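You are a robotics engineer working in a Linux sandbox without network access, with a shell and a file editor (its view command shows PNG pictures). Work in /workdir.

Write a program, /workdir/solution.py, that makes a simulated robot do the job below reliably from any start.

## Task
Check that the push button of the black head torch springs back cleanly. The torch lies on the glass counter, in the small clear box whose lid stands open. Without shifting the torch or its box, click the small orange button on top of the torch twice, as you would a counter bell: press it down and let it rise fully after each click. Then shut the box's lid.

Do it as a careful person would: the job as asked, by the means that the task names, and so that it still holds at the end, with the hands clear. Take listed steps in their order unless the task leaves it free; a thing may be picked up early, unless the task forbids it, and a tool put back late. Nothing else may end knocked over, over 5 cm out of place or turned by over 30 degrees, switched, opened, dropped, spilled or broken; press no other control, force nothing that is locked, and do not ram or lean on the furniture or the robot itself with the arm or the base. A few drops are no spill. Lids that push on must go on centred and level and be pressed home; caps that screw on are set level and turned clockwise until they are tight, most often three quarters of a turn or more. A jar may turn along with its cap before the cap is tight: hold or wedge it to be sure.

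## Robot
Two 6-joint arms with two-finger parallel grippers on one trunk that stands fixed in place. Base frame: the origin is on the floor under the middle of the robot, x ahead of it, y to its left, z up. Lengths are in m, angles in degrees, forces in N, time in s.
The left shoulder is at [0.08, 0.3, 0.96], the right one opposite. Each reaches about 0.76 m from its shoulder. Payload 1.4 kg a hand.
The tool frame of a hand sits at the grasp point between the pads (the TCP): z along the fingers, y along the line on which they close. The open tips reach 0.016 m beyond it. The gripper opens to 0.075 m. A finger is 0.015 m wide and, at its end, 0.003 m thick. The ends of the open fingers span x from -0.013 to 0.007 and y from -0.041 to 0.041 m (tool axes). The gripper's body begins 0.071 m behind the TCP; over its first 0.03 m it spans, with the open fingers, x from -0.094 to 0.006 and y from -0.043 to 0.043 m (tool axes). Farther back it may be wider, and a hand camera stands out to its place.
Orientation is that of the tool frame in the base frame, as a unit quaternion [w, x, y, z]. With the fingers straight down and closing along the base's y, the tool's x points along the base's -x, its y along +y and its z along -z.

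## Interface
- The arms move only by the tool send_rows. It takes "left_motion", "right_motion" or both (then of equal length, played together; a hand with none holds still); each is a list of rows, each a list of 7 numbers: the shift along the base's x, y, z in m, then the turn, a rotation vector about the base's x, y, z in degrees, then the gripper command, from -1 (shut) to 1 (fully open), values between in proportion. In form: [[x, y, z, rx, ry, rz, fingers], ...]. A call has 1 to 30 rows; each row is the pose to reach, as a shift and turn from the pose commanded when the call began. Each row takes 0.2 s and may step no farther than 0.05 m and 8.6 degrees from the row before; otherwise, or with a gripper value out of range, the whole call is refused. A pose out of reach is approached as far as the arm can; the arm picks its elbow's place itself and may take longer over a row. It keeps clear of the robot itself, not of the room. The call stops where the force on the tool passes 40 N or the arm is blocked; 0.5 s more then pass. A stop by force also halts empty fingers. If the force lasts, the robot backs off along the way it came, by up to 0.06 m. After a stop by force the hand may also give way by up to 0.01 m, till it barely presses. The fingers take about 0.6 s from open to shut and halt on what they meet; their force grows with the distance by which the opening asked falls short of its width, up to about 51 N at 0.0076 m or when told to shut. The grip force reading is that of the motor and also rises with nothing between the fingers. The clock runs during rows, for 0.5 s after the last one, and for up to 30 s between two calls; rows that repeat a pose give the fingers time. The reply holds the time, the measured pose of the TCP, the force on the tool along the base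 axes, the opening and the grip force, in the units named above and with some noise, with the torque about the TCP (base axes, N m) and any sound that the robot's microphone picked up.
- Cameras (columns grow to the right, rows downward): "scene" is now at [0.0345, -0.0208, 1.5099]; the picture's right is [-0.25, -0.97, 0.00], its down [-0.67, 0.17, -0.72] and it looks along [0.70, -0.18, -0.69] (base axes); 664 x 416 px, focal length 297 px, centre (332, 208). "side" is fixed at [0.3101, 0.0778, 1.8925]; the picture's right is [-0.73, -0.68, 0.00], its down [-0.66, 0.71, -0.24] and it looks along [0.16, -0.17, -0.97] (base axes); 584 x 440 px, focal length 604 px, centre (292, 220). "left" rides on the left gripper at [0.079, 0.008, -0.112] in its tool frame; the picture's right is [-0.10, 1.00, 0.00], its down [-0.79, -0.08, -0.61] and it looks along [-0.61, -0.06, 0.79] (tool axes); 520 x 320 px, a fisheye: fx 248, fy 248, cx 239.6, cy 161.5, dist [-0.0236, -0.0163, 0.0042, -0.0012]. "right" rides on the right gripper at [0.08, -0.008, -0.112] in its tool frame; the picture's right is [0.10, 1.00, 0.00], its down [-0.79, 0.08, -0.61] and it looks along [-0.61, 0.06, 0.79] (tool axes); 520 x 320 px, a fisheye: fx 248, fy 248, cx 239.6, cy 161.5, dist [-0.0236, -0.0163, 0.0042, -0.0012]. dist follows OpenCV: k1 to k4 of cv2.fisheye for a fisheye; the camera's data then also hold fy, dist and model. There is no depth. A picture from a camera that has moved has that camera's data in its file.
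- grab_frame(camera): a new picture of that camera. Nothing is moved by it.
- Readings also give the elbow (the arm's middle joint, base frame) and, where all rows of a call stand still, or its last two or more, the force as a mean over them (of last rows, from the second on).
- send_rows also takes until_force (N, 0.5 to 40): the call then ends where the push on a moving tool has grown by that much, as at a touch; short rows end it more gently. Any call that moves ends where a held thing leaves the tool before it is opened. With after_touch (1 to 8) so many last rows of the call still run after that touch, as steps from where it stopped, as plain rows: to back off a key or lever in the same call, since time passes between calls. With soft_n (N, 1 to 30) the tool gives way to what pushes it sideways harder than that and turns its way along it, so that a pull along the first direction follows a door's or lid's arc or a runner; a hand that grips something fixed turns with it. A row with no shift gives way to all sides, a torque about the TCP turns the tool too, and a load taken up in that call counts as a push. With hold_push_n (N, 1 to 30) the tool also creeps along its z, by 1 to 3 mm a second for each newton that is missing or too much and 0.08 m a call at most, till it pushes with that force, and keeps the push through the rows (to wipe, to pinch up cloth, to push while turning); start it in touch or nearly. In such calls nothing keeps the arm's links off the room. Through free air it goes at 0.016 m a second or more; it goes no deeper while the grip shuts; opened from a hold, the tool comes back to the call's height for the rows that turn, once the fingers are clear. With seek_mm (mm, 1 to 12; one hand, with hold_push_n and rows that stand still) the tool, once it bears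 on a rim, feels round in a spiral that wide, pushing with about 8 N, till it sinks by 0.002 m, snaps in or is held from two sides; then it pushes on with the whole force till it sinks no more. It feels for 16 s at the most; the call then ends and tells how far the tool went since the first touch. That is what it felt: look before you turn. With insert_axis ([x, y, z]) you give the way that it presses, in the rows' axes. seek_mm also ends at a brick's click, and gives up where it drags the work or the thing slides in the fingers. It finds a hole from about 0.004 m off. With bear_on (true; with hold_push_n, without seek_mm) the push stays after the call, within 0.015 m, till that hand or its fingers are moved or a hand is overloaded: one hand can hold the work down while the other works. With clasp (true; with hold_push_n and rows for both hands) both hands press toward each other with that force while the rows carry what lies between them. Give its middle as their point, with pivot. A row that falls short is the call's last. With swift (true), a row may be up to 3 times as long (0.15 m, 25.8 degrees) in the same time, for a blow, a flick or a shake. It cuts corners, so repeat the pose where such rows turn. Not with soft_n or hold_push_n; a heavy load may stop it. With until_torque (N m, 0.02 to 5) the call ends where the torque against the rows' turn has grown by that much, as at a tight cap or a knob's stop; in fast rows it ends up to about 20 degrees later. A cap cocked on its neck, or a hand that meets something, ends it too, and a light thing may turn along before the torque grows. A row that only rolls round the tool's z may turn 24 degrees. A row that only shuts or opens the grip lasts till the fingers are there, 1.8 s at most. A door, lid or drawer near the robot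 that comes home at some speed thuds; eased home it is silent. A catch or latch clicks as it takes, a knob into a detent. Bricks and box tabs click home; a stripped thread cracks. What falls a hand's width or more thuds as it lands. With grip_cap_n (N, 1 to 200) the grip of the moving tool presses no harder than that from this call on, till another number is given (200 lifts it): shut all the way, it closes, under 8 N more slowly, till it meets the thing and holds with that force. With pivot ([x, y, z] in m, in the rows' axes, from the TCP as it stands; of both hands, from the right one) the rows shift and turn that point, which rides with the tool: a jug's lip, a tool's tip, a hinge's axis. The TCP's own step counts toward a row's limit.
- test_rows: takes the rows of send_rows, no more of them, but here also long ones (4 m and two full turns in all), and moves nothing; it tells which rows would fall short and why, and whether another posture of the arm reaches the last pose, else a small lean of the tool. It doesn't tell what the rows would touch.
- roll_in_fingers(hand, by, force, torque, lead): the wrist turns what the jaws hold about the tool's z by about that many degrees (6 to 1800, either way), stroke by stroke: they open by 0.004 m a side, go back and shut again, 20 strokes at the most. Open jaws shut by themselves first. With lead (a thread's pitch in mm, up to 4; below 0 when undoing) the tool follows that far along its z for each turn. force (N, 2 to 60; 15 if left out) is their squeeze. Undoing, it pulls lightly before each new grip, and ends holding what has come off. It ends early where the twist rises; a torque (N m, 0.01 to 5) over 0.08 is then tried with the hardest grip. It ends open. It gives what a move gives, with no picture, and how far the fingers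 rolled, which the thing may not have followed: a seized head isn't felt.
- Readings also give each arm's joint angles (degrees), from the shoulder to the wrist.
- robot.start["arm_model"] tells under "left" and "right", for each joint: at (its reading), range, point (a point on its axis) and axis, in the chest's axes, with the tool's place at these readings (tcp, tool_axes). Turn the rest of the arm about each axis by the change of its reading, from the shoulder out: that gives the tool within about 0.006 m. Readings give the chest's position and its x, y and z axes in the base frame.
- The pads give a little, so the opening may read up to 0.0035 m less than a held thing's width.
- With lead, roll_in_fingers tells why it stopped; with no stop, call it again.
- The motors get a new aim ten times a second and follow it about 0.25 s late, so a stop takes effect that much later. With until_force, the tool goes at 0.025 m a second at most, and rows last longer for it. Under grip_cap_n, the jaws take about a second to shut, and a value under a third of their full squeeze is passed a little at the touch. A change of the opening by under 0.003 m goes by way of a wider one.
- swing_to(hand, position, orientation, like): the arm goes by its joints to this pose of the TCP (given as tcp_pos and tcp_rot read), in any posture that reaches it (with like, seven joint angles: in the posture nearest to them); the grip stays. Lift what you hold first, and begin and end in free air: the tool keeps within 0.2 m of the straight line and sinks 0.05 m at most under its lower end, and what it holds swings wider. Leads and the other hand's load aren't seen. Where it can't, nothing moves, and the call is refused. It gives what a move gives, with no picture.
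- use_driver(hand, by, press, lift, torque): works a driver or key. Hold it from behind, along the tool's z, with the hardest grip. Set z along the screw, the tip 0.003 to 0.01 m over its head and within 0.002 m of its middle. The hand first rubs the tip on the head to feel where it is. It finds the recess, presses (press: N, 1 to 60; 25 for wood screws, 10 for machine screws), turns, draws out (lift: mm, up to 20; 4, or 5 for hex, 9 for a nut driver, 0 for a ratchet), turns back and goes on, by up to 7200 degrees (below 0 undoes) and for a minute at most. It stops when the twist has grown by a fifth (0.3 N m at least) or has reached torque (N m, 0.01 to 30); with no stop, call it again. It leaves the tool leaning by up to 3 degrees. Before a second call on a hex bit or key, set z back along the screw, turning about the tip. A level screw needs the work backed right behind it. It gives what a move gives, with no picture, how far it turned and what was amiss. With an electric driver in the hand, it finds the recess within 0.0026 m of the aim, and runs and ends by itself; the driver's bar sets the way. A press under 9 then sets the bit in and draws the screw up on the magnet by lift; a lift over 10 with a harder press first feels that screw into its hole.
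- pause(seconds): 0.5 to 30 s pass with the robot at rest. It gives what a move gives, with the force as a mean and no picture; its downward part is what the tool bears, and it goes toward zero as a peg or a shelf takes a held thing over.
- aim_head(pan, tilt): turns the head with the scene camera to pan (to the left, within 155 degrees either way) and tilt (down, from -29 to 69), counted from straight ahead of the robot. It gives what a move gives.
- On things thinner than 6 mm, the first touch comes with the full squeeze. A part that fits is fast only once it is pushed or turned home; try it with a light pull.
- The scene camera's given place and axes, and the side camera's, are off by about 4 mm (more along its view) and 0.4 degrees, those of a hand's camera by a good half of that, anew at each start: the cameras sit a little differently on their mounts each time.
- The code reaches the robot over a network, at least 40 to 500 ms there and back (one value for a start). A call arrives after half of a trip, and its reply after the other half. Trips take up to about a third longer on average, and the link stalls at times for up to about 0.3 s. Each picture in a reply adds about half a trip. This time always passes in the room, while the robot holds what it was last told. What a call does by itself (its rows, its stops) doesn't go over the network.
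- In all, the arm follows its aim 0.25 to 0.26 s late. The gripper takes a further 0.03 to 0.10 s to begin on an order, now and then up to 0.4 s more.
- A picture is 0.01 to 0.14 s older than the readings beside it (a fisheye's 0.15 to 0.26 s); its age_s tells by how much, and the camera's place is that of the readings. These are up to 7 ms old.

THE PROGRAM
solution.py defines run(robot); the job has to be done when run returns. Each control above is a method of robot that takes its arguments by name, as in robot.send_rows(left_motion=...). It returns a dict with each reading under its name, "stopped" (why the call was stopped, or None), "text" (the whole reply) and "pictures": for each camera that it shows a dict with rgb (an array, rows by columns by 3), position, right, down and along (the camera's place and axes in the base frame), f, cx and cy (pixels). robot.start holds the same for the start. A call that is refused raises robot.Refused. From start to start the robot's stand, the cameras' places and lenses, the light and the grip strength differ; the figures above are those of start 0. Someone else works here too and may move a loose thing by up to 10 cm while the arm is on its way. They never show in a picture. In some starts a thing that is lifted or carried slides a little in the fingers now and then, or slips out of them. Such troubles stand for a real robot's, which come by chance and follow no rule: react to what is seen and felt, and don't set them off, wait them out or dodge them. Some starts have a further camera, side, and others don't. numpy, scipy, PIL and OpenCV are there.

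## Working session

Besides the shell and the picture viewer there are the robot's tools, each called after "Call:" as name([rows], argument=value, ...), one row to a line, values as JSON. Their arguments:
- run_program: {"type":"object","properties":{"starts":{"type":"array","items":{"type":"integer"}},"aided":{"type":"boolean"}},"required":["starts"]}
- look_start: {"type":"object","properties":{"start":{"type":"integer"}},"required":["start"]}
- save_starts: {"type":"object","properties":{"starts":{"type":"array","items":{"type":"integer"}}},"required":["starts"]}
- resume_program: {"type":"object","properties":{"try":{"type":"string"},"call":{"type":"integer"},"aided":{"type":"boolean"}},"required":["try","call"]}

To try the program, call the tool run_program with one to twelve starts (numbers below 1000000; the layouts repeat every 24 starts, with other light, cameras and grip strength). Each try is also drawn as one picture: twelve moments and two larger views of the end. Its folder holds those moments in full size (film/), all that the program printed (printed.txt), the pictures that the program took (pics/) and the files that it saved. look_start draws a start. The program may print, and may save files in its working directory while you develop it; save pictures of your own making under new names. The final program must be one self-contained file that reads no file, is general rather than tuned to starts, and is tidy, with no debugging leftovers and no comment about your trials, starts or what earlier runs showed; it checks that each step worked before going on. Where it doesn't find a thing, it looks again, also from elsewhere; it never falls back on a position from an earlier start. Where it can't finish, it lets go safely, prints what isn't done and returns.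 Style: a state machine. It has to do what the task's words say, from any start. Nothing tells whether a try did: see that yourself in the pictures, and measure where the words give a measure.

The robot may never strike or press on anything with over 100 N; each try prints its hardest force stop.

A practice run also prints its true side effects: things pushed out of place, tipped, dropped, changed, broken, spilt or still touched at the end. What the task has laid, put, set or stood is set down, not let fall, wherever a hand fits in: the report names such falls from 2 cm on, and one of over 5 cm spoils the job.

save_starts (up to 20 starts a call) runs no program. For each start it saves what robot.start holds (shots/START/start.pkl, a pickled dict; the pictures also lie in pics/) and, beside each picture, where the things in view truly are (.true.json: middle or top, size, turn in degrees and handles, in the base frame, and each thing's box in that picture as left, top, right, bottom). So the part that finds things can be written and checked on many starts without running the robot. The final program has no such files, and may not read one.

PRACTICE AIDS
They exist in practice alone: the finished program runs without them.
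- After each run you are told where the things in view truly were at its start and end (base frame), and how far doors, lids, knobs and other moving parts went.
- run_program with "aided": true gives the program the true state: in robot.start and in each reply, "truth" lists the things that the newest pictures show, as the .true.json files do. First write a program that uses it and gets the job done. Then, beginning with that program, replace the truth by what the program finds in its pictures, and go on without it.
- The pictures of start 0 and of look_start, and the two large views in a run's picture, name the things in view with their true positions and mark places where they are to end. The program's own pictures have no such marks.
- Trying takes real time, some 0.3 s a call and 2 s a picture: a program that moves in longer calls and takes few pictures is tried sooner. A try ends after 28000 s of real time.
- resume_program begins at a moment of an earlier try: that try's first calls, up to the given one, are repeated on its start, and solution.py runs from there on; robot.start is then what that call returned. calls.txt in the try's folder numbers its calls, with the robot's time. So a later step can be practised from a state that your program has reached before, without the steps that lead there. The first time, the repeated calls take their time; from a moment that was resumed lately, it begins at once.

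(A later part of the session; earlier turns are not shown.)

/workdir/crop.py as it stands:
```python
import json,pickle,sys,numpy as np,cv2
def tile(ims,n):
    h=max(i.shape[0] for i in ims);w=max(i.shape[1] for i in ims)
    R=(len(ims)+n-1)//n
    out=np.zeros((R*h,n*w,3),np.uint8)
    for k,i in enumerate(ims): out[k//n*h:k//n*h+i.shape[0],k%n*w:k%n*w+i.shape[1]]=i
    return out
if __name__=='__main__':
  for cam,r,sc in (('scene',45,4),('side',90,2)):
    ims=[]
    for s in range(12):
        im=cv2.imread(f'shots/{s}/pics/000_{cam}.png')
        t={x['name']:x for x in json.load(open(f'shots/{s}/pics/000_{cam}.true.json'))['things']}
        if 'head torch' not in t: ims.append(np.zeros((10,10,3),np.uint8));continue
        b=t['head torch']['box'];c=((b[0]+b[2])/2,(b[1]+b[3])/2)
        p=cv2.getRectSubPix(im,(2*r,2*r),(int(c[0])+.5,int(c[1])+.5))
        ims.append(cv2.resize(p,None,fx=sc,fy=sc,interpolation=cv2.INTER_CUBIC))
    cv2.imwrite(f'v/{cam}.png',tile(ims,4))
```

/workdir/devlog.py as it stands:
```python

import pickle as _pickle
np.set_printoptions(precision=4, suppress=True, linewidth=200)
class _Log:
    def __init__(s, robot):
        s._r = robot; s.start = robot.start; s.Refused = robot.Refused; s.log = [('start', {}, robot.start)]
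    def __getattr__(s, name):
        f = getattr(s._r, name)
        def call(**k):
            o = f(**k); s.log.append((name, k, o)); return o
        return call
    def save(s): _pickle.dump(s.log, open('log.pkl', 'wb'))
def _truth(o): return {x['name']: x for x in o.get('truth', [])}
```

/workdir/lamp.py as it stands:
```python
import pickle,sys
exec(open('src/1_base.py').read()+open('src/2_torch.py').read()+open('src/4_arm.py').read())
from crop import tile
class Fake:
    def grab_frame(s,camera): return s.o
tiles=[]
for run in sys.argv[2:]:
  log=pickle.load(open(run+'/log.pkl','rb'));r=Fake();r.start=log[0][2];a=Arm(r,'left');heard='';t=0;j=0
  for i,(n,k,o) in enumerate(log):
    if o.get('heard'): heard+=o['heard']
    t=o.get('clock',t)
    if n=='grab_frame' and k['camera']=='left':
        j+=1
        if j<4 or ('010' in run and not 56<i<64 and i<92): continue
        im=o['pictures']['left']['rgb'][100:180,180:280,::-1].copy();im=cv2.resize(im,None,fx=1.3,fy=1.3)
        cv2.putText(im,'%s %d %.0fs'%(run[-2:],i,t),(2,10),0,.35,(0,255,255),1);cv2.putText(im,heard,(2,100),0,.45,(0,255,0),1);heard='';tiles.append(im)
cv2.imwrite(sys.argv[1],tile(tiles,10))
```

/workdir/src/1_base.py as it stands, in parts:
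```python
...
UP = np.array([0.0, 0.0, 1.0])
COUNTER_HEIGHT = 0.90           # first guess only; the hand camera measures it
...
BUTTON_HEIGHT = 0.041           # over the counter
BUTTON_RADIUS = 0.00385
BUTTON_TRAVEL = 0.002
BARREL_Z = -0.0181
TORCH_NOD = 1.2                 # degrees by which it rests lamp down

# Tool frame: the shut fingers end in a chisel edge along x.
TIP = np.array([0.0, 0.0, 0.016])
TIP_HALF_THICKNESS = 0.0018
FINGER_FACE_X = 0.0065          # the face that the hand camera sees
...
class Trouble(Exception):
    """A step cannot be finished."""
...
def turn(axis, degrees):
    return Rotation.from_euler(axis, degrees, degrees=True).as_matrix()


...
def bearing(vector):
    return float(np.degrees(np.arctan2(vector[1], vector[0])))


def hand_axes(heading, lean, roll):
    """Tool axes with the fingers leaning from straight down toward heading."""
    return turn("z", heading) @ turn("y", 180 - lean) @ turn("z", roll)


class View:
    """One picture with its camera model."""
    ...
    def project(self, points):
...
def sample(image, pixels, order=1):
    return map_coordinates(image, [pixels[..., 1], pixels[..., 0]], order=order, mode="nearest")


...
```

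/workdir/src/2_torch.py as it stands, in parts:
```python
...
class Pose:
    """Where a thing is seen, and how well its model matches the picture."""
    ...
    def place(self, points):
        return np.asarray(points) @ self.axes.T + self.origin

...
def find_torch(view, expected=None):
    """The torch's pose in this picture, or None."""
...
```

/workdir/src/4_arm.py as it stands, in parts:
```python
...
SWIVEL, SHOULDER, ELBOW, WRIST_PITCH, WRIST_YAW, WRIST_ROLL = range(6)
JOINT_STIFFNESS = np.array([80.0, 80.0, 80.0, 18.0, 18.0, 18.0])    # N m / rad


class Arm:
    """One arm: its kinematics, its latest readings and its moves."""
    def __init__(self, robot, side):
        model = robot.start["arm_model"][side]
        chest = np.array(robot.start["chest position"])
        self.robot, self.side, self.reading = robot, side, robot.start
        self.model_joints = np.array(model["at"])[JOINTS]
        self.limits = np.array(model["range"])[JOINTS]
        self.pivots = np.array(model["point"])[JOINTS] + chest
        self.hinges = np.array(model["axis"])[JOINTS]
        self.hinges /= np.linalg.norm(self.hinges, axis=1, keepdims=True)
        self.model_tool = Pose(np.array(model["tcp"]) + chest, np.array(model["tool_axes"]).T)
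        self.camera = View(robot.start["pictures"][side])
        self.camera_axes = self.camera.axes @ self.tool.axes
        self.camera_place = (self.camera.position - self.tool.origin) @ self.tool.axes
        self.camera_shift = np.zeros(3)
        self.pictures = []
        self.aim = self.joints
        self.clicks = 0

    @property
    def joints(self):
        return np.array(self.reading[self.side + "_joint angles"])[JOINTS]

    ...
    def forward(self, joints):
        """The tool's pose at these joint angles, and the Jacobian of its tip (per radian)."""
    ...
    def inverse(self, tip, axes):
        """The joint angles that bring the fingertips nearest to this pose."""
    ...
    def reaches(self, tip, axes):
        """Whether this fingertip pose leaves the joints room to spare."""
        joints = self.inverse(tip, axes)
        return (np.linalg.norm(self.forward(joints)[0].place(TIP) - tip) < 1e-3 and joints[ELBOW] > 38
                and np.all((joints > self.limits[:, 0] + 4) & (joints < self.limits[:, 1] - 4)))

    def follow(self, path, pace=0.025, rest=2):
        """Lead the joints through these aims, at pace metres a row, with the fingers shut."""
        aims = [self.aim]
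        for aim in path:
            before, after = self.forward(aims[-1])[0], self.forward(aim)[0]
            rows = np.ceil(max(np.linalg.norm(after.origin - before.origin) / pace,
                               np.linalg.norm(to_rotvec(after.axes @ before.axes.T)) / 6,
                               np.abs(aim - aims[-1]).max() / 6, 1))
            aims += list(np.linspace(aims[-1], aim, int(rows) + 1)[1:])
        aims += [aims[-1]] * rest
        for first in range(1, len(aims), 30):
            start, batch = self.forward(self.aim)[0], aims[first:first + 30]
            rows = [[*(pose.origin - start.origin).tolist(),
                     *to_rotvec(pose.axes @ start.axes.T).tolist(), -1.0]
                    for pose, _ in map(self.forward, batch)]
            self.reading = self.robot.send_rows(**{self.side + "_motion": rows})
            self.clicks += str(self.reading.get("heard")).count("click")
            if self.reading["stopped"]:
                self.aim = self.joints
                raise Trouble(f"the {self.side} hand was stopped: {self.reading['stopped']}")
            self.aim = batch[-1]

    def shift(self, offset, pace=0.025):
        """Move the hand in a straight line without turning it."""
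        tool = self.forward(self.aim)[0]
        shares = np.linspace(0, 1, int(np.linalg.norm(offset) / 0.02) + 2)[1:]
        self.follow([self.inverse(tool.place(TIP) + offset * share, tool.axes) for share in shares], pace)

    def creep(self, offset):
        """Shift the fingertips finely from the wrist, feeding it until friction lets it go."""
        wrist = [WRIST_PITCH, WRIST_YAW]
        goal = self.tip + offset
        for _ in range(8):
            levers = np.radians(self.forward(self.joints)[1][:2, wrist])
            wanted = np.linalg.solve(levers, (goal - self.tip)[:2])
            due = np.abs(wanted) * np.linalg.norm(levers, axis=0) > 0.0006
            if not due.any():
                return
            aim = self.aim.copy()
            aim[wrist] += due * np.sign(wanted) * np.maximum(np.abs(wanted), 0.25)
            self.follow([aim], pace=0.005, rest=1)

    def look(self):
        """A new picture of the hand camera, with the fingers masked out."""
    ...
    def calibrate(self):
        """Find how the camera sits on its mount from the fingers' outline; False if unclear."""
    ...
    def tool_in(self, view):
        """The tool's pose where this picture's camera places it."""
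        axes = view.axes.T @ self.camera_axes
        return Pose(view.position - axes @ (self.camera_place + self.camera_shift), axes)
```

```bash
cd /workdir; cat runs/012_start1/printed.txt runs/012_start9/printed.txt | cut -c1-160
```

```text
head [0.0048 0.0097 0.0005] 0.5207532780051529 0.688
heading -26.9059943384826 lean 45
far m1.00 seen [ 1.9 -9.8 16.5] [-0.7 -3.6 -1.4] edge [  5.02  21.23 113.29] [0.594, 0.02, 0.923]
heading -26.9059943384826 lean 40
mid m1.00 seen [  0.5 -10.7  15.2] [-0.6 -3.7 -1.6] edge [ 0.68  3.78 68.58] [0.594, 0.02, 0.923]
near m0.94 seen [ -3.8 -11.3  16.3] [-0.3 -3.3 -1.5] edge [ 1.25  0.73 12.1 ] [0.594, 0.02, 0.923]
hover m0.93 seen [ -3.7 -11.5  16.5] [-0.6 -3.4 -1.5] edge [ 0.46  0.   11.21] [0.594, 0.02, 0.923]
TAP 2 err [ 0.24 -0.6  -0.08  0.19  0.35  0.37]
   touch m0.90 seen [ -3.9 -11.4  15. ] [-0.5 -3.4 -1.6] edge [-0.13 -0.03  4.5 ] [0.594, 0.02, 0.923]
       None [583.    7.9 960.2] [ 0.04  1.01 -0.38  0.39 -0.05  0.17]
   press m0.94 seen [ -4.4 -11.2  14.6] [-0.7 -3.7 -1.6] edge [-3.22  1.28 -6.19] [0.594, 0.02, 0.923]
       click [580.2   9.5 949.1] [ 0.04  1.24 -0.29  1.02  0.1  -0.01]
    heard None 22.1
   after m0.96 seen [ -2.9 -12.1  16.8] [-0.3 -3.5 -1.3] edge [-1.57  0.22  7.64] [0.595, 0.019, 0.923]
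calls 4
   al0 m0.92 seen [ -2.9 -11.9  16.6] [-0.2 -3.3 -1.3] edge [-0.62 -0.09  9.62] [0.595, 0.019, 0.923]
TAP 3 err [ 0.04 -0.78 -0.18  0.12 -0.15 -0.03]
   touch m0.90 seen [ -3.  -11.8  15. ] [-0.6 -3.4 -1.4] edge [-0.62 -0.85  2.2 ] [0.595, 0.019, 0.923]
       None [583.2   6.7 958.1] [ 0.04  0.55 -0.08  0.12  0.05 -0.03]
   press m0.92 seen [ -3.4 -11.3  13.9] [-0.9 -3.7 -1.4] edge [-3.17  0.53 -6.1 ] [0.595, 0.019, 0.923]
       click [581.    8.2 948.7] [ 0.04  1.2   0.41  1.26  0.21 -0.3 ]
    heard None 34.8
   after m0.85 seen [ -1.9 -11.8  16.8] [ 0.4 -3.7 -1.2] edge [-1.79 -0.17  6.01] [0.595, 0.019, 0.923]
calls 7
   al0 m0.74 seen [ -1.1 -12.   15.9] [-0.4 -3.6 -1.4] edge [-0.09  0.49 12.13] [0.595, 0.019, 0.923]
TAP 4 err [-0.16 -0.74 -0.28  0.45 -0.01 -0.03]
   touch m0.90 seen [ -2.6 -12.2  15.3] [ 0.1 -3.3 -1.2] edge [1.29 1.25 3.5 ] [0.595, 0.019, 0.923]
       None [586.    8.8 959.9] [ 0.04  0.8  -0.08  0.25 -0.11 -0.03]
   press m0.92 seen [ -2.5 -11.8  13.4] [-1.  -3.7 -1.4] edge [-1.17  1.91 -5.4 ] [0.595, 0.019, 0.923]
       click [583.9   9.4 948.7] [-0.06  1.66  0.91  2.02  0.24 -0.29]
    heard None 54.1
   after m0.74 seen [  0.4 -12.5  16.3] [-0.5 -3.7 -1.3] edge [-3.4   2.66  3.54] [0.597, 0.017, 0.923]
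calls 2
   al0 m0.82 seen [  3.  -11.6  14.2] [-1.3 -4.4 -1.9] edge [-1.95 -1.12 14.5 ] [0.597, 0.017, 0.923]
calls 2
   al1 m0.79 seen [  2.1 -12.2  14.9] [-0.8 -4.1 -1.8] edge [ 0.96  0.61 15.34] [0.597, 0.017, 0.923]
TAP 5 err [-0.06 -0.69  0.02 -0.16  0.18 -0.03]
   touch m0.76 seen [ -0.3 -13.1  14.7] [-0.3 -3.5 -1.3] edge [ 2.67  2.13 -0.47] [0.597, 0.017, 0.923]
       None [589.6   8.7 955.2] [ 0.04  0.71 -0.48  0.24 -0.12 -0.03]
   press m0.76 seen [ -0.5 -13.1  12.7] [-0.2 -3.5 -1.4] edge [ 1.7   2.75 -4.94] [0.597, 0.017, 0.923]
       click [588.9   8.9 948.7] [-0.06  2.2   1.02  2.69  0.52 -0.49]
    heard None 79.0
   after m0.84 seen [  2.3 -13.4  16. ] [-0.7 -3.9 -1.4] edge [0.88 2.6  4.71] [0.598, 0.016, 0.923]
calls 1
   al0 m0.85 seen [  1.8 -13.8  16. ] [-0.7 -3.8 -1.3] edge [0.73 0.93 7.2 ] [0.598, 0.016, 0.923]
TAP 3 err [ 0.04 -1.07 -0.18 -0.01 -0.28 -0.03]
   touch m0.88 seen [  2.9 -13.1  14.1] [-0.9 -4.  -1.6] edge [ 0.19 -0.88  5.79] [0.598, 0.016, 0.923]
       None [589.9   5.4 960.7] [ 0.04  1.01 -0.48  0.59  0.12  0.07]
   press m0.72 seen [  0.7 -14.   13.8] [-0.5 -3.6 -1.4] edge [-0.65  0.86 -4.92] [0.598, 0.016, 0.923]
       click [587.4   6.1 949.8] [-0.06  1.36  0.51  1.46  0.35 -0.2 ]
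    heard None 90.9
   after m0.96 seen [  2.2 -14.2  16.4] [-0.6 -3.7 -1.3] edge [0.3  0.48 8.02] [0.599, 0.016, 0.923]
TAP 5 err [-0.06 -0.97 -0.18  0.09  0.02  0.07]
   touch m0.95 seen [  2.3 -14.2  14.8] [-0.7 -3.7 -1.3] edge [0.48 0.19 6.15] [0.599, 0.016, 0.923]
       None [589.8   5.7 962.2] [ 0.04  1.19 -0.38  0.49  0.02  0.07]
   press m0.90 seen [  3.4 -14.5  14. ] [-1.6 -1.7 -1.1] edge [-1.91  1.09 -5.96] [0.6, 0.015, 0.923]
       click [588.7   5.7 948.6] [-0.06  1.98  1.21  2.81  0.49 -0.49]
    heard None 99.7
   after m1.00 seen [  5.6 -16.4  16.4] [-0.9 -3.7 -1.2] edge [-3.25  2.08  7.15] [0.602, 0.014, 0.923]
head [ 0.0055  0.0042 -0.0007] -0.15284566884554895 0.6923076923076923
heading -27.488777457790295 lean 25
far m0.93 seen [-1.  -0.5 -1.4] [-0.2  0.8 -0. ] edge [  0.16   9.67 126.08] [0.494, 0.07, 0.923]
heading -27.488777457790295 lean 15
mid m0.99 seen [-0.8  0.  -0.2] [-0.5  0.9  0. ] edge [ 2.36  0.69 61.12] [0.494, 0.07, 0.923]
near m1.00 seen [-0.  -0.1  0.2] [-0.5  0.8  0.1] edge [ 0.22  0.95 19.49] [0.494, 0.07, 0.923]
hover m1.00 seen [-0.3 -0.2  0.4] [-0.5  1.1  0.2] edge [-0.55  0.08 10.6 ] [0.494, 0.07, 0.923]
TAP 2 err [ 0.05 -0.53 -0.14  0.02  0.32  0.23]
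   touch m1.00 seen [-0.3 -0.3 -0.1] [-0.4  1.1  0.1] edge [0.48 0.52 3.06] [0.494, 0.07, 0.923]
       None [488.6  67.4 946.3] [ 0.05  1.01 -0.34  0.22  0.02 -0.07]
   press m1.00 seen [ 0.1  0.1 -0.2] [-0.3  1.1  0.2] edge [-0.99  1.51 -4.09] [0.494, 0.07, 0.923]
       click [487.   68.5 938.7] [ 0.05  0.97 -0.09  0.5   0.22 -0.14]
    heard None 17.5
   after m0.99 seen [-0.  -0.5  0.7] [-0.6  1.1  0.1] edge [ 0.17  0.64 10.41] [0.494, 0.07, 0.923]
TAP 3 err [ 0.05 -0.87  0.16 -0.18 -0.08 -0.07]
   touch m1.00 seen [-0.1 -0.6 -0.1] [-0.3  1.1  0.2] edge [0.67 0.48 3.02] [0.494, 0.07, 0.923]
       None [488.6  67.2 946.1] [ 0.05  1.08 -0.34  0.32 -0.08 -0.07]
   press m0.99 seen [ 0.6  0.3 -0.6] [-0.3  1.2  0.2] edge [-1.51  1.3  -3.94] [0.494, 0.07, 0.923]
       click [486.9  68.9 938.6] [ 0.05  1.38  0.13  0.59  0.26 -0.18]
    heard None 23.9
   after m1.00 seen [0.7 0.5 0.4] [-0.7  1.1  0.3] edge [-0.08  0.58  9.17] [0.494, 0.07, 0.923]
TAP 4 err [ 0.15 -0.9  -0.04 -0.08 -0.08 -0.07]
   touch m1.00 seen [ 0.5 -0.1 -0.1] [-0.5  1.2  0.2] edge [-1.2   1.16  0.57] [0.494, 0.07, 0.923]
       None [487.4  68.1 943.1] [ 0.05  0.73 -0.24 -0.08 -0.08 -0.07]
   press m0.99 seen [ 0.4  0.1 -0.4] [-0.1  1.1  0.2] edge [-1.39  1.46 -4.15] [0.494, 0.07, 0.923]
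       click [487.2  68.7 938.4] [ 0.05  1.26  0.95  0.37  0.41 -0.21]
    heard None 30.3
   after m0.99 seen [ 0.7 -0.5  0.5] [-0.7  1.1  0.2] edge [-0.47  0.64  9.16] [0.494, 0.07, 0.923]
TAP 5 err [ 0.05 -0.95 -0.04 -0.08 -0.08 -0.07]
   touch m0.99 seen [ 0.4 -0.8 -0.1] [-0.4  1.1  0.1] edge [-0.59  0.88 -0.32] [0.494, 0.07, 0.923]
       None [488.2  67.6 942.6] [ 0.05  0.63 -0.34  0.22 -0.08 -0.17]
   press m1.00 seen [ 0.4 -0.2 -0.9] [-0.   1.2  0.2] edge [-0.93  0.95 -4.05] [0.494, 0.07, 0.923]
       click [487.4  67.9 938. ] [-0.05  1.59  1.07  0.76  0.56 -0.24]
    heard None 36.9
   after m1.00 seen [ 0.7 -0.5  0.4] [-0.5  1.   0.1] edge [-1.6   1.01  7.55] [0.494, 0.069, 0.923]
calls 2
   al0 m1.00 seen [ 0.6 -0.5  0.3] [-0.5  1.   0.2] edge [ 0.11  0.16 12.74] [0.494, 0.069, 0.923]
TAP 3 err [ 0.05 -0.35 -0.44  0.3  -0.23 -0.17]
   touch m1.00 seen [ 0.3 -0.9 -0.4] [-0.4  1.1  0.2] edge [0.18 0.18 4.07] [0.494, 0.069, 0.923]
       None [488.8  66.2 947. ] [-0.05  0.77  0.06 -0.1  -0.23 -0.07]
   press m0.99 seen [ 0.9 -0.1 -0.6] [-0.3  1.2  0.2] edge [-1.9   1.   -2.84] [0.494, 0.069, 0.923]
       None [487.   67.9 939.6] [ 0.05  1.27  0.24  0.6   0.11 -0.08]
    heard None 45.5
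   after m1.00 seen [ 0.7 -0.7  0.6] [-0.5  1.1  0.2] edge [ 0.01 -0.15 13.21] [0.494, 0.069, 0.923]
TAP 5 err [ 0.05 -0.71  0.16 -0.1  -0.13 -0.07]
   touch m1.00 seen [ 1.  -0.3 -0.3] [-0.3  1.2  0.2] edge [-0.8   0.15 -1.19] [0.494, 0.069, 0.923]
       None [488.4  67.  941.8] [ 0.05  0.42 -0.04 -0.1  -0.13 -0.07]
   press m1.00 seen [ 0.6 -0.3 -0.7] [-0.1  1.2  0.2] edge [-0.51  0.15 -4.2 ] [0.494, 0.069, 0.923]
       click [487.7  66.9 938.2] [-0.05  1.59  1.28  0.79  0.51 -0.25]
    heard None 52.3
   after m0.99 seen [1.2 0.1 0.5] [-0.7  1.1  0.3] edge [ 0.25 -0.48 10.44] [0.494, 0.069, 0.923]
```

```bash
cd /workdir; python3 lamp.py v/p5.png runs/012_start1 runs/012_start9; python3 - <<'EOF'
import pickle,cv2,numpy as np
ims=[]
for run,i in (('011_start9',20),('011_start1',24),('011_start1',35),('011_start2',18),('011_start2',31),('011_start1',39)):
    log=pickle.load(open(f'/workdir/runs/{run}/log.pkl','rb'))
    ims.append(cv2.resize(log[i][2]['pictures']['left']['rgb'][50:230,130:340,::-1],None,fx=2,fy=2,interpolation=cv2.INTER_CUBIC))
cv2.imwrite('/workdir/v/p6.png',np.vstack([np.hstack(ims[:3]),np.hstack(ims[3:])]))
EOF
```

```text
(no output)
```

View /workdir/v/p5.png

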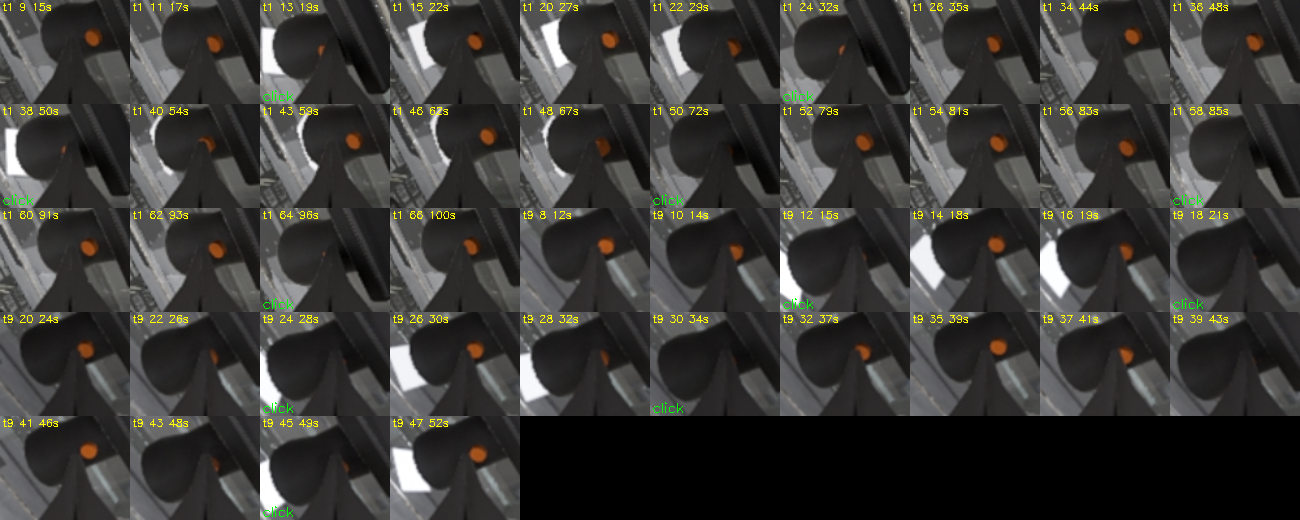

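View /workdir/v/p6.png

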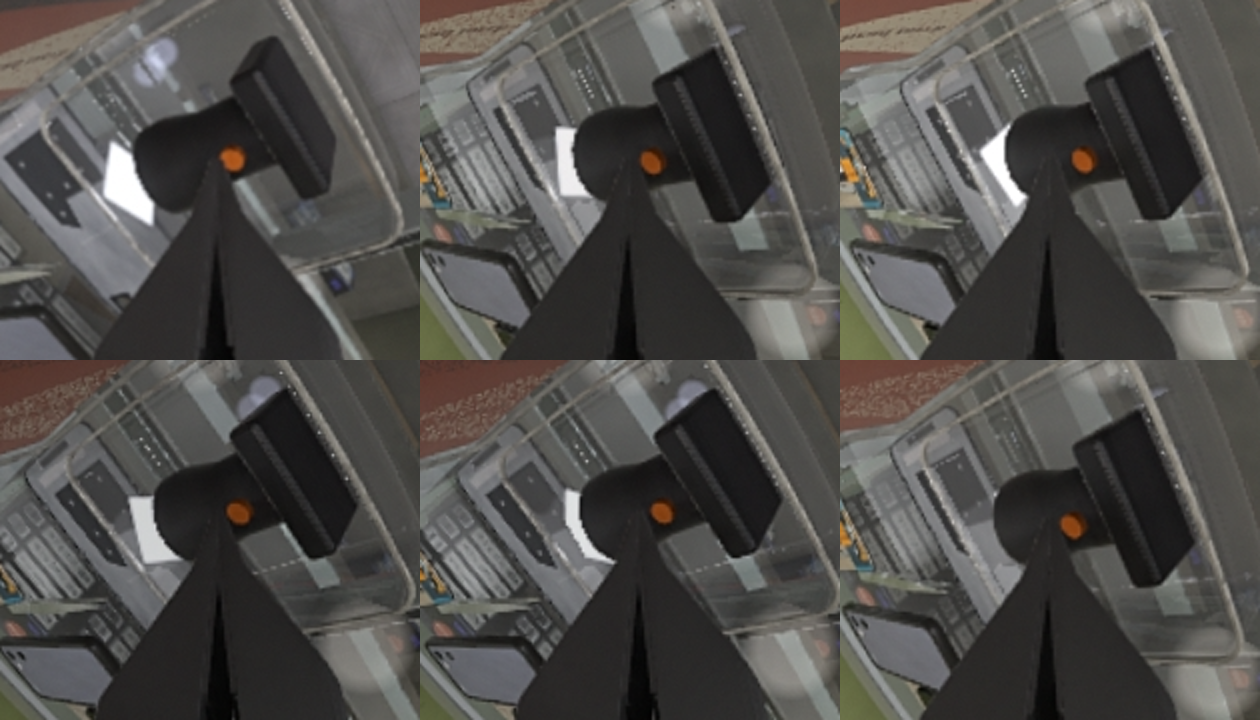

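```bash
cd /workdir; python3 - <<'EOF'
import pickle,cv2,numpy as np
for run in ('012_start1','012_start9','010_start0'):
    log=pickle.load(open(f'/workdir/runs/{run}/log.pkl','rb'))
    print(run,[(i,[ (x['now'],x['centre'][2]) for x in o['truth'] if x['name']=='torch button'],o.get('heard')) for i,(n,k,o) in enumerate(log) if o.get('heard') or any(x['name']=='torch button' and x['now']!=0 for x in o['truth'])])
ims=[]
for s in (0,1,2,9,13,20):
    st=pickle.load(open(f'shots/{s}/start.pkl','rb'))
    ims.append(cv2.resize((255*(st['pictures']['left']['rgb'][100:260,120:340,::-1]/255)**.6).astype(np.uint8),None,fx=2,fy=2,interpolation=cv2.INTER_CUBIC))
cv2.imwrite('/workdir/v/p6.png',np.vstack([np.hstack(ims[:3]),np.hstack(ims[3:])]))
EOF
```

```text
012_start1 [(12, [(0.0011, 0.938)], 'click'), (23, [(0.0013, 0.937)], 'click'), (37, [(0.0015, 0.937)], 'click'), (49, [(0.0015, 0.937)], 'click'), (57, [(0.0015, 0.937)], 'click'), (63, [(0.0015, 0.937)], 'click')]
012_start9 [(11, [(0.0015, 0.937)], 'click'), (17, [(0.0015, 0.937)], 'click'), (23, [], 'click'), (29, [], 'click'), (38, [(0.0005, 0.938)], None), (44, [], 'click')]
010_start0 [(58, [], 'click'), (102, [], 'click')]
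```

View /workdir/v/p6.png

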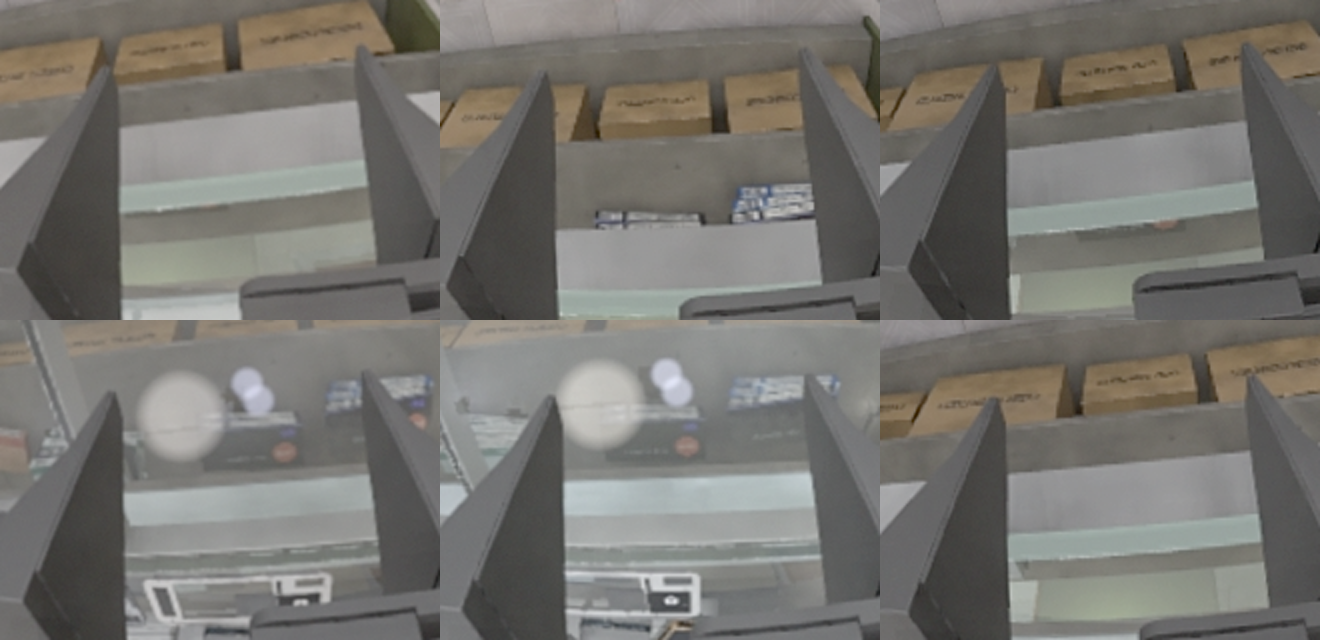

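```bash
cd /workdir; cat > src/3_lid.py <<'EOF'
# ---------------------------------------------------------------- seeing the lamp and the lid

def lamp_glow(view, torch):
    """Brightness of the box wall where the beam falls, against the whole picture's."""
    wall = np.array([(0.053, y, z) for y in np.linspace(-0.014, 0.014, 15)
                     for z in np.linspace(-0.03, -0.004, 14)])
    pixels = view.project(torch.place(wall))
    return float(np.percentile(sample(view.grey, pixels), 92) / np.median(view.grey))


def on_lid(angle, points):
    """Torch-frame places of lid points given as (along the hinge, out from it, above the rim)."""
    return HINGE + np.asarray(points) @ turn("x", angle).T


def lid_angle(view, torch):
    """How far the lid stands open, by the red card on it; None if no such card lies over the box."""
    corners = np.array([(-0.026, 0.007), (0.039, 0.007), (0.039, 0.093), (-0.026, 0.093)])
    ends = np.roll(corners, -1, axis=0)
    border = np.linspace(corners, ends, 14)[1:-1]
    outward = (ends - corners)[:, ::-1] * (1, -1)
    outward /= np.linalg.norm(outward, axis=1, keepdims=True)

    def contrast(angle):
        inside, outside = (
            sample(view.warmth, view.project(torch.place(on_lid(angle, np.insert(
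                border + outward * step, 2, LID_DEPTH, axis=2))))) for step in (-0.004, 0.004))
        return np.mean(inside - outside)

    angle = max(range(0, 62, 2), key=contrast)
    return angle if contrast(angle) > 25 else None


EOF
python3 - <<'EOF'
s=open('src/1_base.py').read()
s=s.replace("BUTTON_TRAVEL = 0.002\n","")
s=s.replace("rests lamp down\n","""rests lamp down
HINGE = np.array([0.007, -0.049, 0.005])
LID_OPEN = 105                  # degrees
LID_DEPTH = 0.014
""")
open('src/1_base.py','w').write(s)
s=open('src/4_arm.py').read()
s=s.replace("""        self.aim = self.joints
        self.clicks = 0
""","""        self.aim = self.joints
        self.home = None
        self.heard_click = False
""")
s=s.replace("""        aims += [aims[-1]] * rest
""","""        aims += [aims[-1]] * rest
""").replace("""            self.clicks += str(self.reading.get("heard")).count("click")
            if self.reading["stopped"]:
                self.aim = self.joints
                raise Trouble(f"the {self.side} hand was stopped: {self.reading['stopped']}")
            self.aim = batch[-1]
""","""            self.heard_click |= "click" in str(self.reading.get("heard"))
            self.aim = batch[-1]
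            lag = np.linalg.norm(self.forward(self.aim)[0].place(TIP) - self.tip)
            if self.reading["stopped"] or lag > 0.06:
                self.aim = self.joints
                raise Trouble(f"the {self.side} hand was held up: {self.reading['stopped'] or 'it lags'}")
""")
a=s.index('    def shift(self'); b=s.index('    def creep(self')
s=s[:a]+'''    def posture(self, tips, heading, least_lean):
        """The most upright hand axes that reach all these places, the camera toward the robot."""
        for lean in range(least_lean, 66, 3):
            axes = hand_axes(heading, lean, -90 if self.side == "left" else 90)
            if all(self.reaches(tip, axes) for tip in tips):
                return axes
        raise Trouble(f"the box is out of the {self.side} hand's reach")

    def go(self, tips, axes, pace=0.025, rest=2):
        """Lead the fingertips through these places."""
        self.follow([self.inverse(tip, axes) for tip in tips], pace, rest)

    def sinking(self):
        """Metres by which the fingertips sink for a radian of each joint."""
        return -self.forward(self.joints)[1][2]

    def shoulder_aim(self, height):
        """An aim that raises the fingertips by this much from the shoulder alone."""
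        aim = self.aim.copy()
        aim[SHOULDER] = (self.joints[SHOULDER] - np.degrees(height / self.sinking()[SHOULDER])
                         - np.sign(height) * SHOULDER_FRICTION)
        return aim

    def rise(self, level):
        """Lift the fingertips to this height, if they are lower."""
        if self.tip[2] < level - 0.01:
            self.follow([self.shoulder_aim(level - self.tip[2])])

    def leave_rest(self):
        """Lift the hand straight up over the counter's level, the first time it is needed."""
        if self.home is None:
            heights = np.arange(0, COUNTER_HEIGHT + 0.1 - self.tip[2], 0.03)
            self.go([self.tip + UP * height for height in heights], self.tool.axes, pace=0.035)
            self.home = self.aim

    def withdraw(self):
        """Lift the hand over the open lid's height and take it back to the robot's side."""
        if self.home is not None and not np.allclose(self.aim, self.home):
            self.rise(COUNTER_HEIGHT + BUTTON_HEIGHT + OVER_LID)
            self.follow([self.home], pace=0.035)

'''+s[b:]
s=s.replace("""            if not due.any():
                return
""","""            if not due.any():
                break
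""").replace("""            self.follow([aim], pace=0.005, rest=1)

""","""            self.follow([aim], pace=0.005, rest=1)

""")
s=s.replace("joints[ELBOW] > 38","joints[ELBOW] > 35")
s=s.replace("# N m / rad\n","# N m / rad\nSHOULDER_FRICTION = 0.7         # degrees by which the aim must lead for it to move\nOVER_LID = 0.135                # height over the button at which a hand clears the open lid\n")
open('src/4_arm.py','w').write(s)
EOF
cat > src/5_job.py <<'EOF'
# ---------------------------------------------------------------- the job

CLICKS = 2
HOVER = 0.011                   # gap over the button at which the fingertips are lined up
PRESS_STEP, PRESS_MOST = 0.7, 6.0   # N
PUSH_RADIUS = 0.07              # how far out from the hinge the lid is pushed
HEAD_AIMS = ((0, 48), (-25, 42), (25, 42), (0, 60))     # pan, tilt
MOST_SETBACKS = 8


class Job:
    """The state machine: each state is a method that returns the next one, or None at the end."""

    def __init__(self, robot):
        self.robot = robot
        self.left, self.right = Arm(robot, "left"), Arm(robot, "right")
        self.camera = "scene"       # the overview camera that last showed the torch
        self.overview = None        # the torch as that camera places it
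        self.torch = None           # the torch as the working arm's readings place it
        self.sighting = None        # the torch as that arm's camera places it
        self.edge = None            # the fingertips' lower edge in the torch's frame
        self.glow = None
        self.dark_glow = None
        self.lit = False
        self.clicks = 0
        self.latched = False
        self.lid_shut = False
        self.setbacks = 0

    def run(self):
        state = self.survey
        while state is not None:
            try:
                state = state()
            except (Trouble, self.robot.Refused) as trouble:
                print(f"{state.__name__}: {trouble}")
                self.setbacks += 1
                state = self.survey if self.setbacks < MOST_SETBACKS else None
        self.finish()

    def finish(self):
        """Take the hands clear and tell what is left undone."""
        for arm in (self.left, self.right):
            try:
                arm.withdraw()
            except (Trouble, self.robot.Refused) as trouble:
                print(f"Not done: the {arm.side} hand is not clear ({trouble}).")
        if self.clicks != CLICKS:
            print(f"Not done: the button was clicked {self.clicks} times, not {CLICKS}.")
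        if not self.lid_shut:
            print("Not done: the lid is not shut.")
        elif self.clicks == CLICKS:
            print("Done: the button was clicked twice and the lid is shut.")

    def setback(self, reason, state):
        """Count a step that did not work, and go on with this state."""
        self.setbacks += 1
        print(reason)
        return state if self.setbacks < MOST_SETBACKS else None

    def overview_picture(self):
        return View(self.robot.grab_frame(camera=self.camera)["pictures"][self.camera])

    def overview_pictures(self):
        """Pictures of the counter from one outlook after another."""
        yield self.overview_picture()
        self.camera = "scene"
        for pan, tilt in HEAD_AIMS:
            self.robot.aim_head(pan=pan, tilt=tilt)
            yield self.overview_picture()
        if "side" in self.robot.start["pictures"]:
            self.camera = "side"
            yield self.overview_picture()

    def sight(self, arm):
        """Measure with its own camera where a hand stands over the torch."""
        view = arm.look()
        self.sighting = find_torch(view, self.sighting)
        if self.sighting is None:
            raise Trouble(f"the {arm.side} hand's camera does not show the torch")
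        tool = arm.tool_in(view)
        lower = -np.sign(tool.axes[2, 1]) * np.array([0, TIP_HALF_THICKNESS, 0])
        self.edge = (tool.place(TIP + lower) - self.sighting.origin) @ self.sighting.axes
        level = turn("z", self.sighting.yaw)
        self.torch = Pose(arm.tip - level @ self.edge, level)
        self.glow = lamp_glow(view, self.sighting)

    def survey(self):
        """With the hands out of the way, find the torch on the counter."""
        self.left.withdraw()
        self.right.withdraw()
        self.overview = next(filter(None, map(find_torch, self.overview_pictures())), None)
        if self.overview is None:
            raise Trouble("no camera shows the torch")
        self.torch, self.sighting = self.overview, None
        return self.approach if self.clicks < CLICKS else self.reach_lid

    def approach(self):
        """Bring the left hand down over the button in stages, looking after each."""
        arm = self.left
        arm.leave_rest()
        for height, leeway in ((OVER_LID - 0.01, 0.04), (0.06, 0.02), (0.025, 0.012)):
            tip = self.torch.place(UP * height)
            # At these headings the camera stays clear of the lid, the fingers of the back plate.
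            heading = self.torch.yaw + np.clip(bearing((tip - arm.pivots[SWIVEL]) @ self.torch.axes), -50, -30)
            arm.go([tip], arm.posture([tip], heading, 20), pace=0.025 if height > 0.05 else 0.012)
            self.sight(arm)
            if np.linalg.norm(self.edge[:2]) > leeway:
                arm.rise(self.torch.origin[2] + OVER_LID)
                return self.setback("The torch is not where it was seen before.", self.approach)
        if not arm.calibrate():
            raise Trouble("the left fingers do not show clearly")
        self.sight(arm)
        return self.line_up

    def line_up(self):
        """Centre the fingertips a little over the button."""
        arm = self.left
        for _ in range(8):
            off_centre = np.linalg.norm(self.edge[:2])
            if off_centre > 0.015:
                raise Trouble("the torch has moved")
            if not 0.005 < self.edge[2] < 0.018:
                arm.follow([arm.shoulder_aim(HOVER - self.edge[2])], pace=0.008)
            elif off_centre > 0.0012:
                arm.creep(-self.torch.axes @ self.edge)
            else:
                return self.press
            self.sight(arm)
        raise Trouble("the fingertips do not settle over the button")

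    def press(self):
        """Lower the hand from the shoulder, then add force in small steps until the button clicks."""
        arm = self.left
        if self.dark_glow is None:
            self.dark_glow = self.glow
        arm.heard_click = False
        hover = arm.joints
        aim = hover.copy()
        aim[SHOULDER] = arm.shoulder_aim(-self.edge[2])[SHOULDER]
        step = np.degrees(arm.sinking() * PRESS_STEP / JOINT_STIFFNESS)
        for _ in np.arange(0, PRESS_MOST, PRESS_STEP):
            arm.follow([aim], pace=0.005, rest=1)
            gap = arm.tip[2] - self.torch.origin[2]
            if arm.heard_click or gap < -0.006:
                break
            # Once the tips bear, the other joints must share the load, or they give and drag the torch.
            aim = aim + step * (1 if gap < 0 else np.eye(6)[SHOULDER])
        lifted = arm.shoulder_aim(HOVER + 0.004)
        hover[SHOULDER] = lifted[SHOULDER]
        arm.follow([lifted, lifted, lifted, hover], pace=0.04)
        return self.check_click

    def check_click(self):
        """Count the click by its sound or by the lamp's change, with the finger clear of the button."""
        arm = self.left
        self.clicks += arm.heard_click
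        self.sight(arm)
        if self.edge[2] < 0.003:
            arm.follow([arm.shoulder_aim(HOVER)])
            self.sight(arm)
        was_lit, self.lit = self.lit, self.glow > 1.25 * self.dark_glow
        if not arm.heard_click:
            if self.lit == was_lit:
                return self.setback("The button did not click.", self.line_up)
            self.clicks += 1
        return self.line_up if self.clicks < CLICKS else self.survey

    def lid_path(self, angles, above):
        return [self.torch.place(on_lid(angle, (0, PUSH_RADIUS, above))) for angle in angles]

    def behind_lid(self):
        return self.torch.place((HINGE[0], -0.14, OVER_LID))

    def pushing_axes(self):
        """Hand axes that lean away from the open lid, so that only the fingertips touch it."""
        tips = [self.torch.place(UP * OVER_LID), self.behind_lid(), *self.lid_path((LID_OPEN, 50, 0), 0)]
        return self.right.posture(tips, self.torch.yaw + 45, 50)

    def reach_lid(self):
        """Sight the torch from the right hand, and make sure from behind the lid that it is still there."""
        arm, axes = self.right, self.pushing_axes()
        arm.leave_rest()
        arm.go([self.behind_lid() + UP * 0.01, self.torch.place(UP * (OVER_LID + 0.01))], axes)
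        self.sight(arm)
        arm.go([self.behind_lid()], axes)
        now = find_torch(self.overview_picture(), self.overview)
        if now is None or np.linalg.norm(now.origin - self.overview.origin) > 0.008:
            raise Trouble("the box is no longer seen in its place")
        return self.push_lid

    def push_lid(self):
        """Lead the lid along its arc, then ease it down until its catch clicks."""
        arm, axes = self.right, self.pushing_axes()
        arm.heard_click = False
        arm.go([self.behind_lid(), *self.lid_path([LID_OPEN], LID_DEPTH + 0.03)], axes, pace=0.02, rest=0)
        arc = self.lid_path(np.linspace(LID_OPEN, 14, 14), LID_DEPTH)
        arm.go(self.lid_path([LID_OPEN], LID_DEPTH + 0.015) + arc, axes, pace=0.009, rest=1)
        shut = self.lid_path([0], LID_DEPTH)[0]
        for height in np.arange(0.012, -0.031, -0.005):
            if arm.heard_click:
                break
            arm.go([shut + UP * height], axes, pace=0.003, rest=1)
        self.latched |= arm.heard_click
        arm.withdraw()
        return self.check_lid

    def check_lid(self):
        """The catch must have clicked, and the lid's card must be seen lying level."""
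        angle = lid_angle(self.overview_picture(), self.overview)
        if angle is None:
            raise Trouble("the lid is not seen over the box")
        if angle > 8 or not self.latched:
            return self.setback("The lid has not latched.", self.push_lid)
        self.lid_shut = True
        return None


def run(robot):
    Job(robot).run()
EOF
cat > devwrap.py <<'EOF'

_real_run = run
_sight = Job.sight
def _sight2(self, arm):
    try: _sight(self, arm)
    finally:
        t = _truth(self.robot.log[-1][2])
        if self.sighting: print('  sight', arm.side, 'm%.2f' % self.sighting.match, 'edge', (self.edge*1e3).round(1), 'torch', (self.torch.origin*1e3).round(1), 'yaw%.1f' % self.torch.yaw, 'glow%.2f' % self.glow, (arm.camera_shift*1e3).round(1), t.get('head torch', {}).get('centre', ''))
Job.sight = _sight2
_follow = Arm.follow
def _follow2(self, path, pace=0.025, rest=2):
    _follow(self, path, pace, rest)
    t = _truth(self.reading)
    print('      move', len(self.robot.log)-1, self.side[0], 't%.1f' % self.reading['clock'], (self.tip*1e3).round(1), (self.aim-self.joints).round(1), self.reading.get('heard', ''), t.get('torch button', {}).get('now', ''), t.get('head torch', {}).get('centre', ''), t.get('torch box lid', {}).get('now', ''))
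Arm.follow = _follow2
_lid_angle = lid_angle
def lid_angle(v, t):
    a = _lid_angle(v, t); print('  lid angle', a); return a
def _named(name):
    f = getattr(Job, name)
    def g(self):
        print(name.upper()); return f(self)
    g.__name__ = name; setattr(Job, name, g)
for _n in 'survey approach line_up press check_click reach_lid push_lid check_lid'.split(): _named(_n)
def run(robot):
    r = _Log(robot)
    try: _real_run(r)
    finally:
        r.save(); print('.' * 1500)
EOF
cat > build.sh <<'EOF'
cat src/1_base.py src/2_torch.py src/3_lid.py src/4_arm.py src/5_job.py > final.py
if [ "$1" = dev ]; then cat final.py devlog.py devwrap.py > solution.py; else cp final.py solution.py; fi
python3 -m py_compile solution.py
EOF
sed -i 's/r.save(); print(.*$/r.save()/' devwrap.py
sh build.sh dev; tail -n 5 src/4_arm.py; python3 - <<'EOF'
import pickle
exec(open('final.py').read())
np.set_printoptions(precision=3,suppress=True)
log=pickle.load(open('runs/009_start0/log.pkl','rb'))
p=find_torch(View(log[0][2]['pictures']['scene']))
for n,k,o in log:
    if n=='grab_frame' and k['camera']=='scene': print({x['name']:x for x in o['truth']}['torch box lid']['now'],lid_angle(View(o['pictures']['scene']),p))
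EOF
```

```text
        """The tool's pose where this picture's camera places it."""
        axes = view.axes.T @ self.camera_axes
        return Pose(view.position - axes @ (self.camera_place + self.camera_shift), axes)


101.5 None
88.7 None
75.7 None
61.6 None
47.9 None
31.7 32
18.4 20
4.2 None
-0.0 0
```

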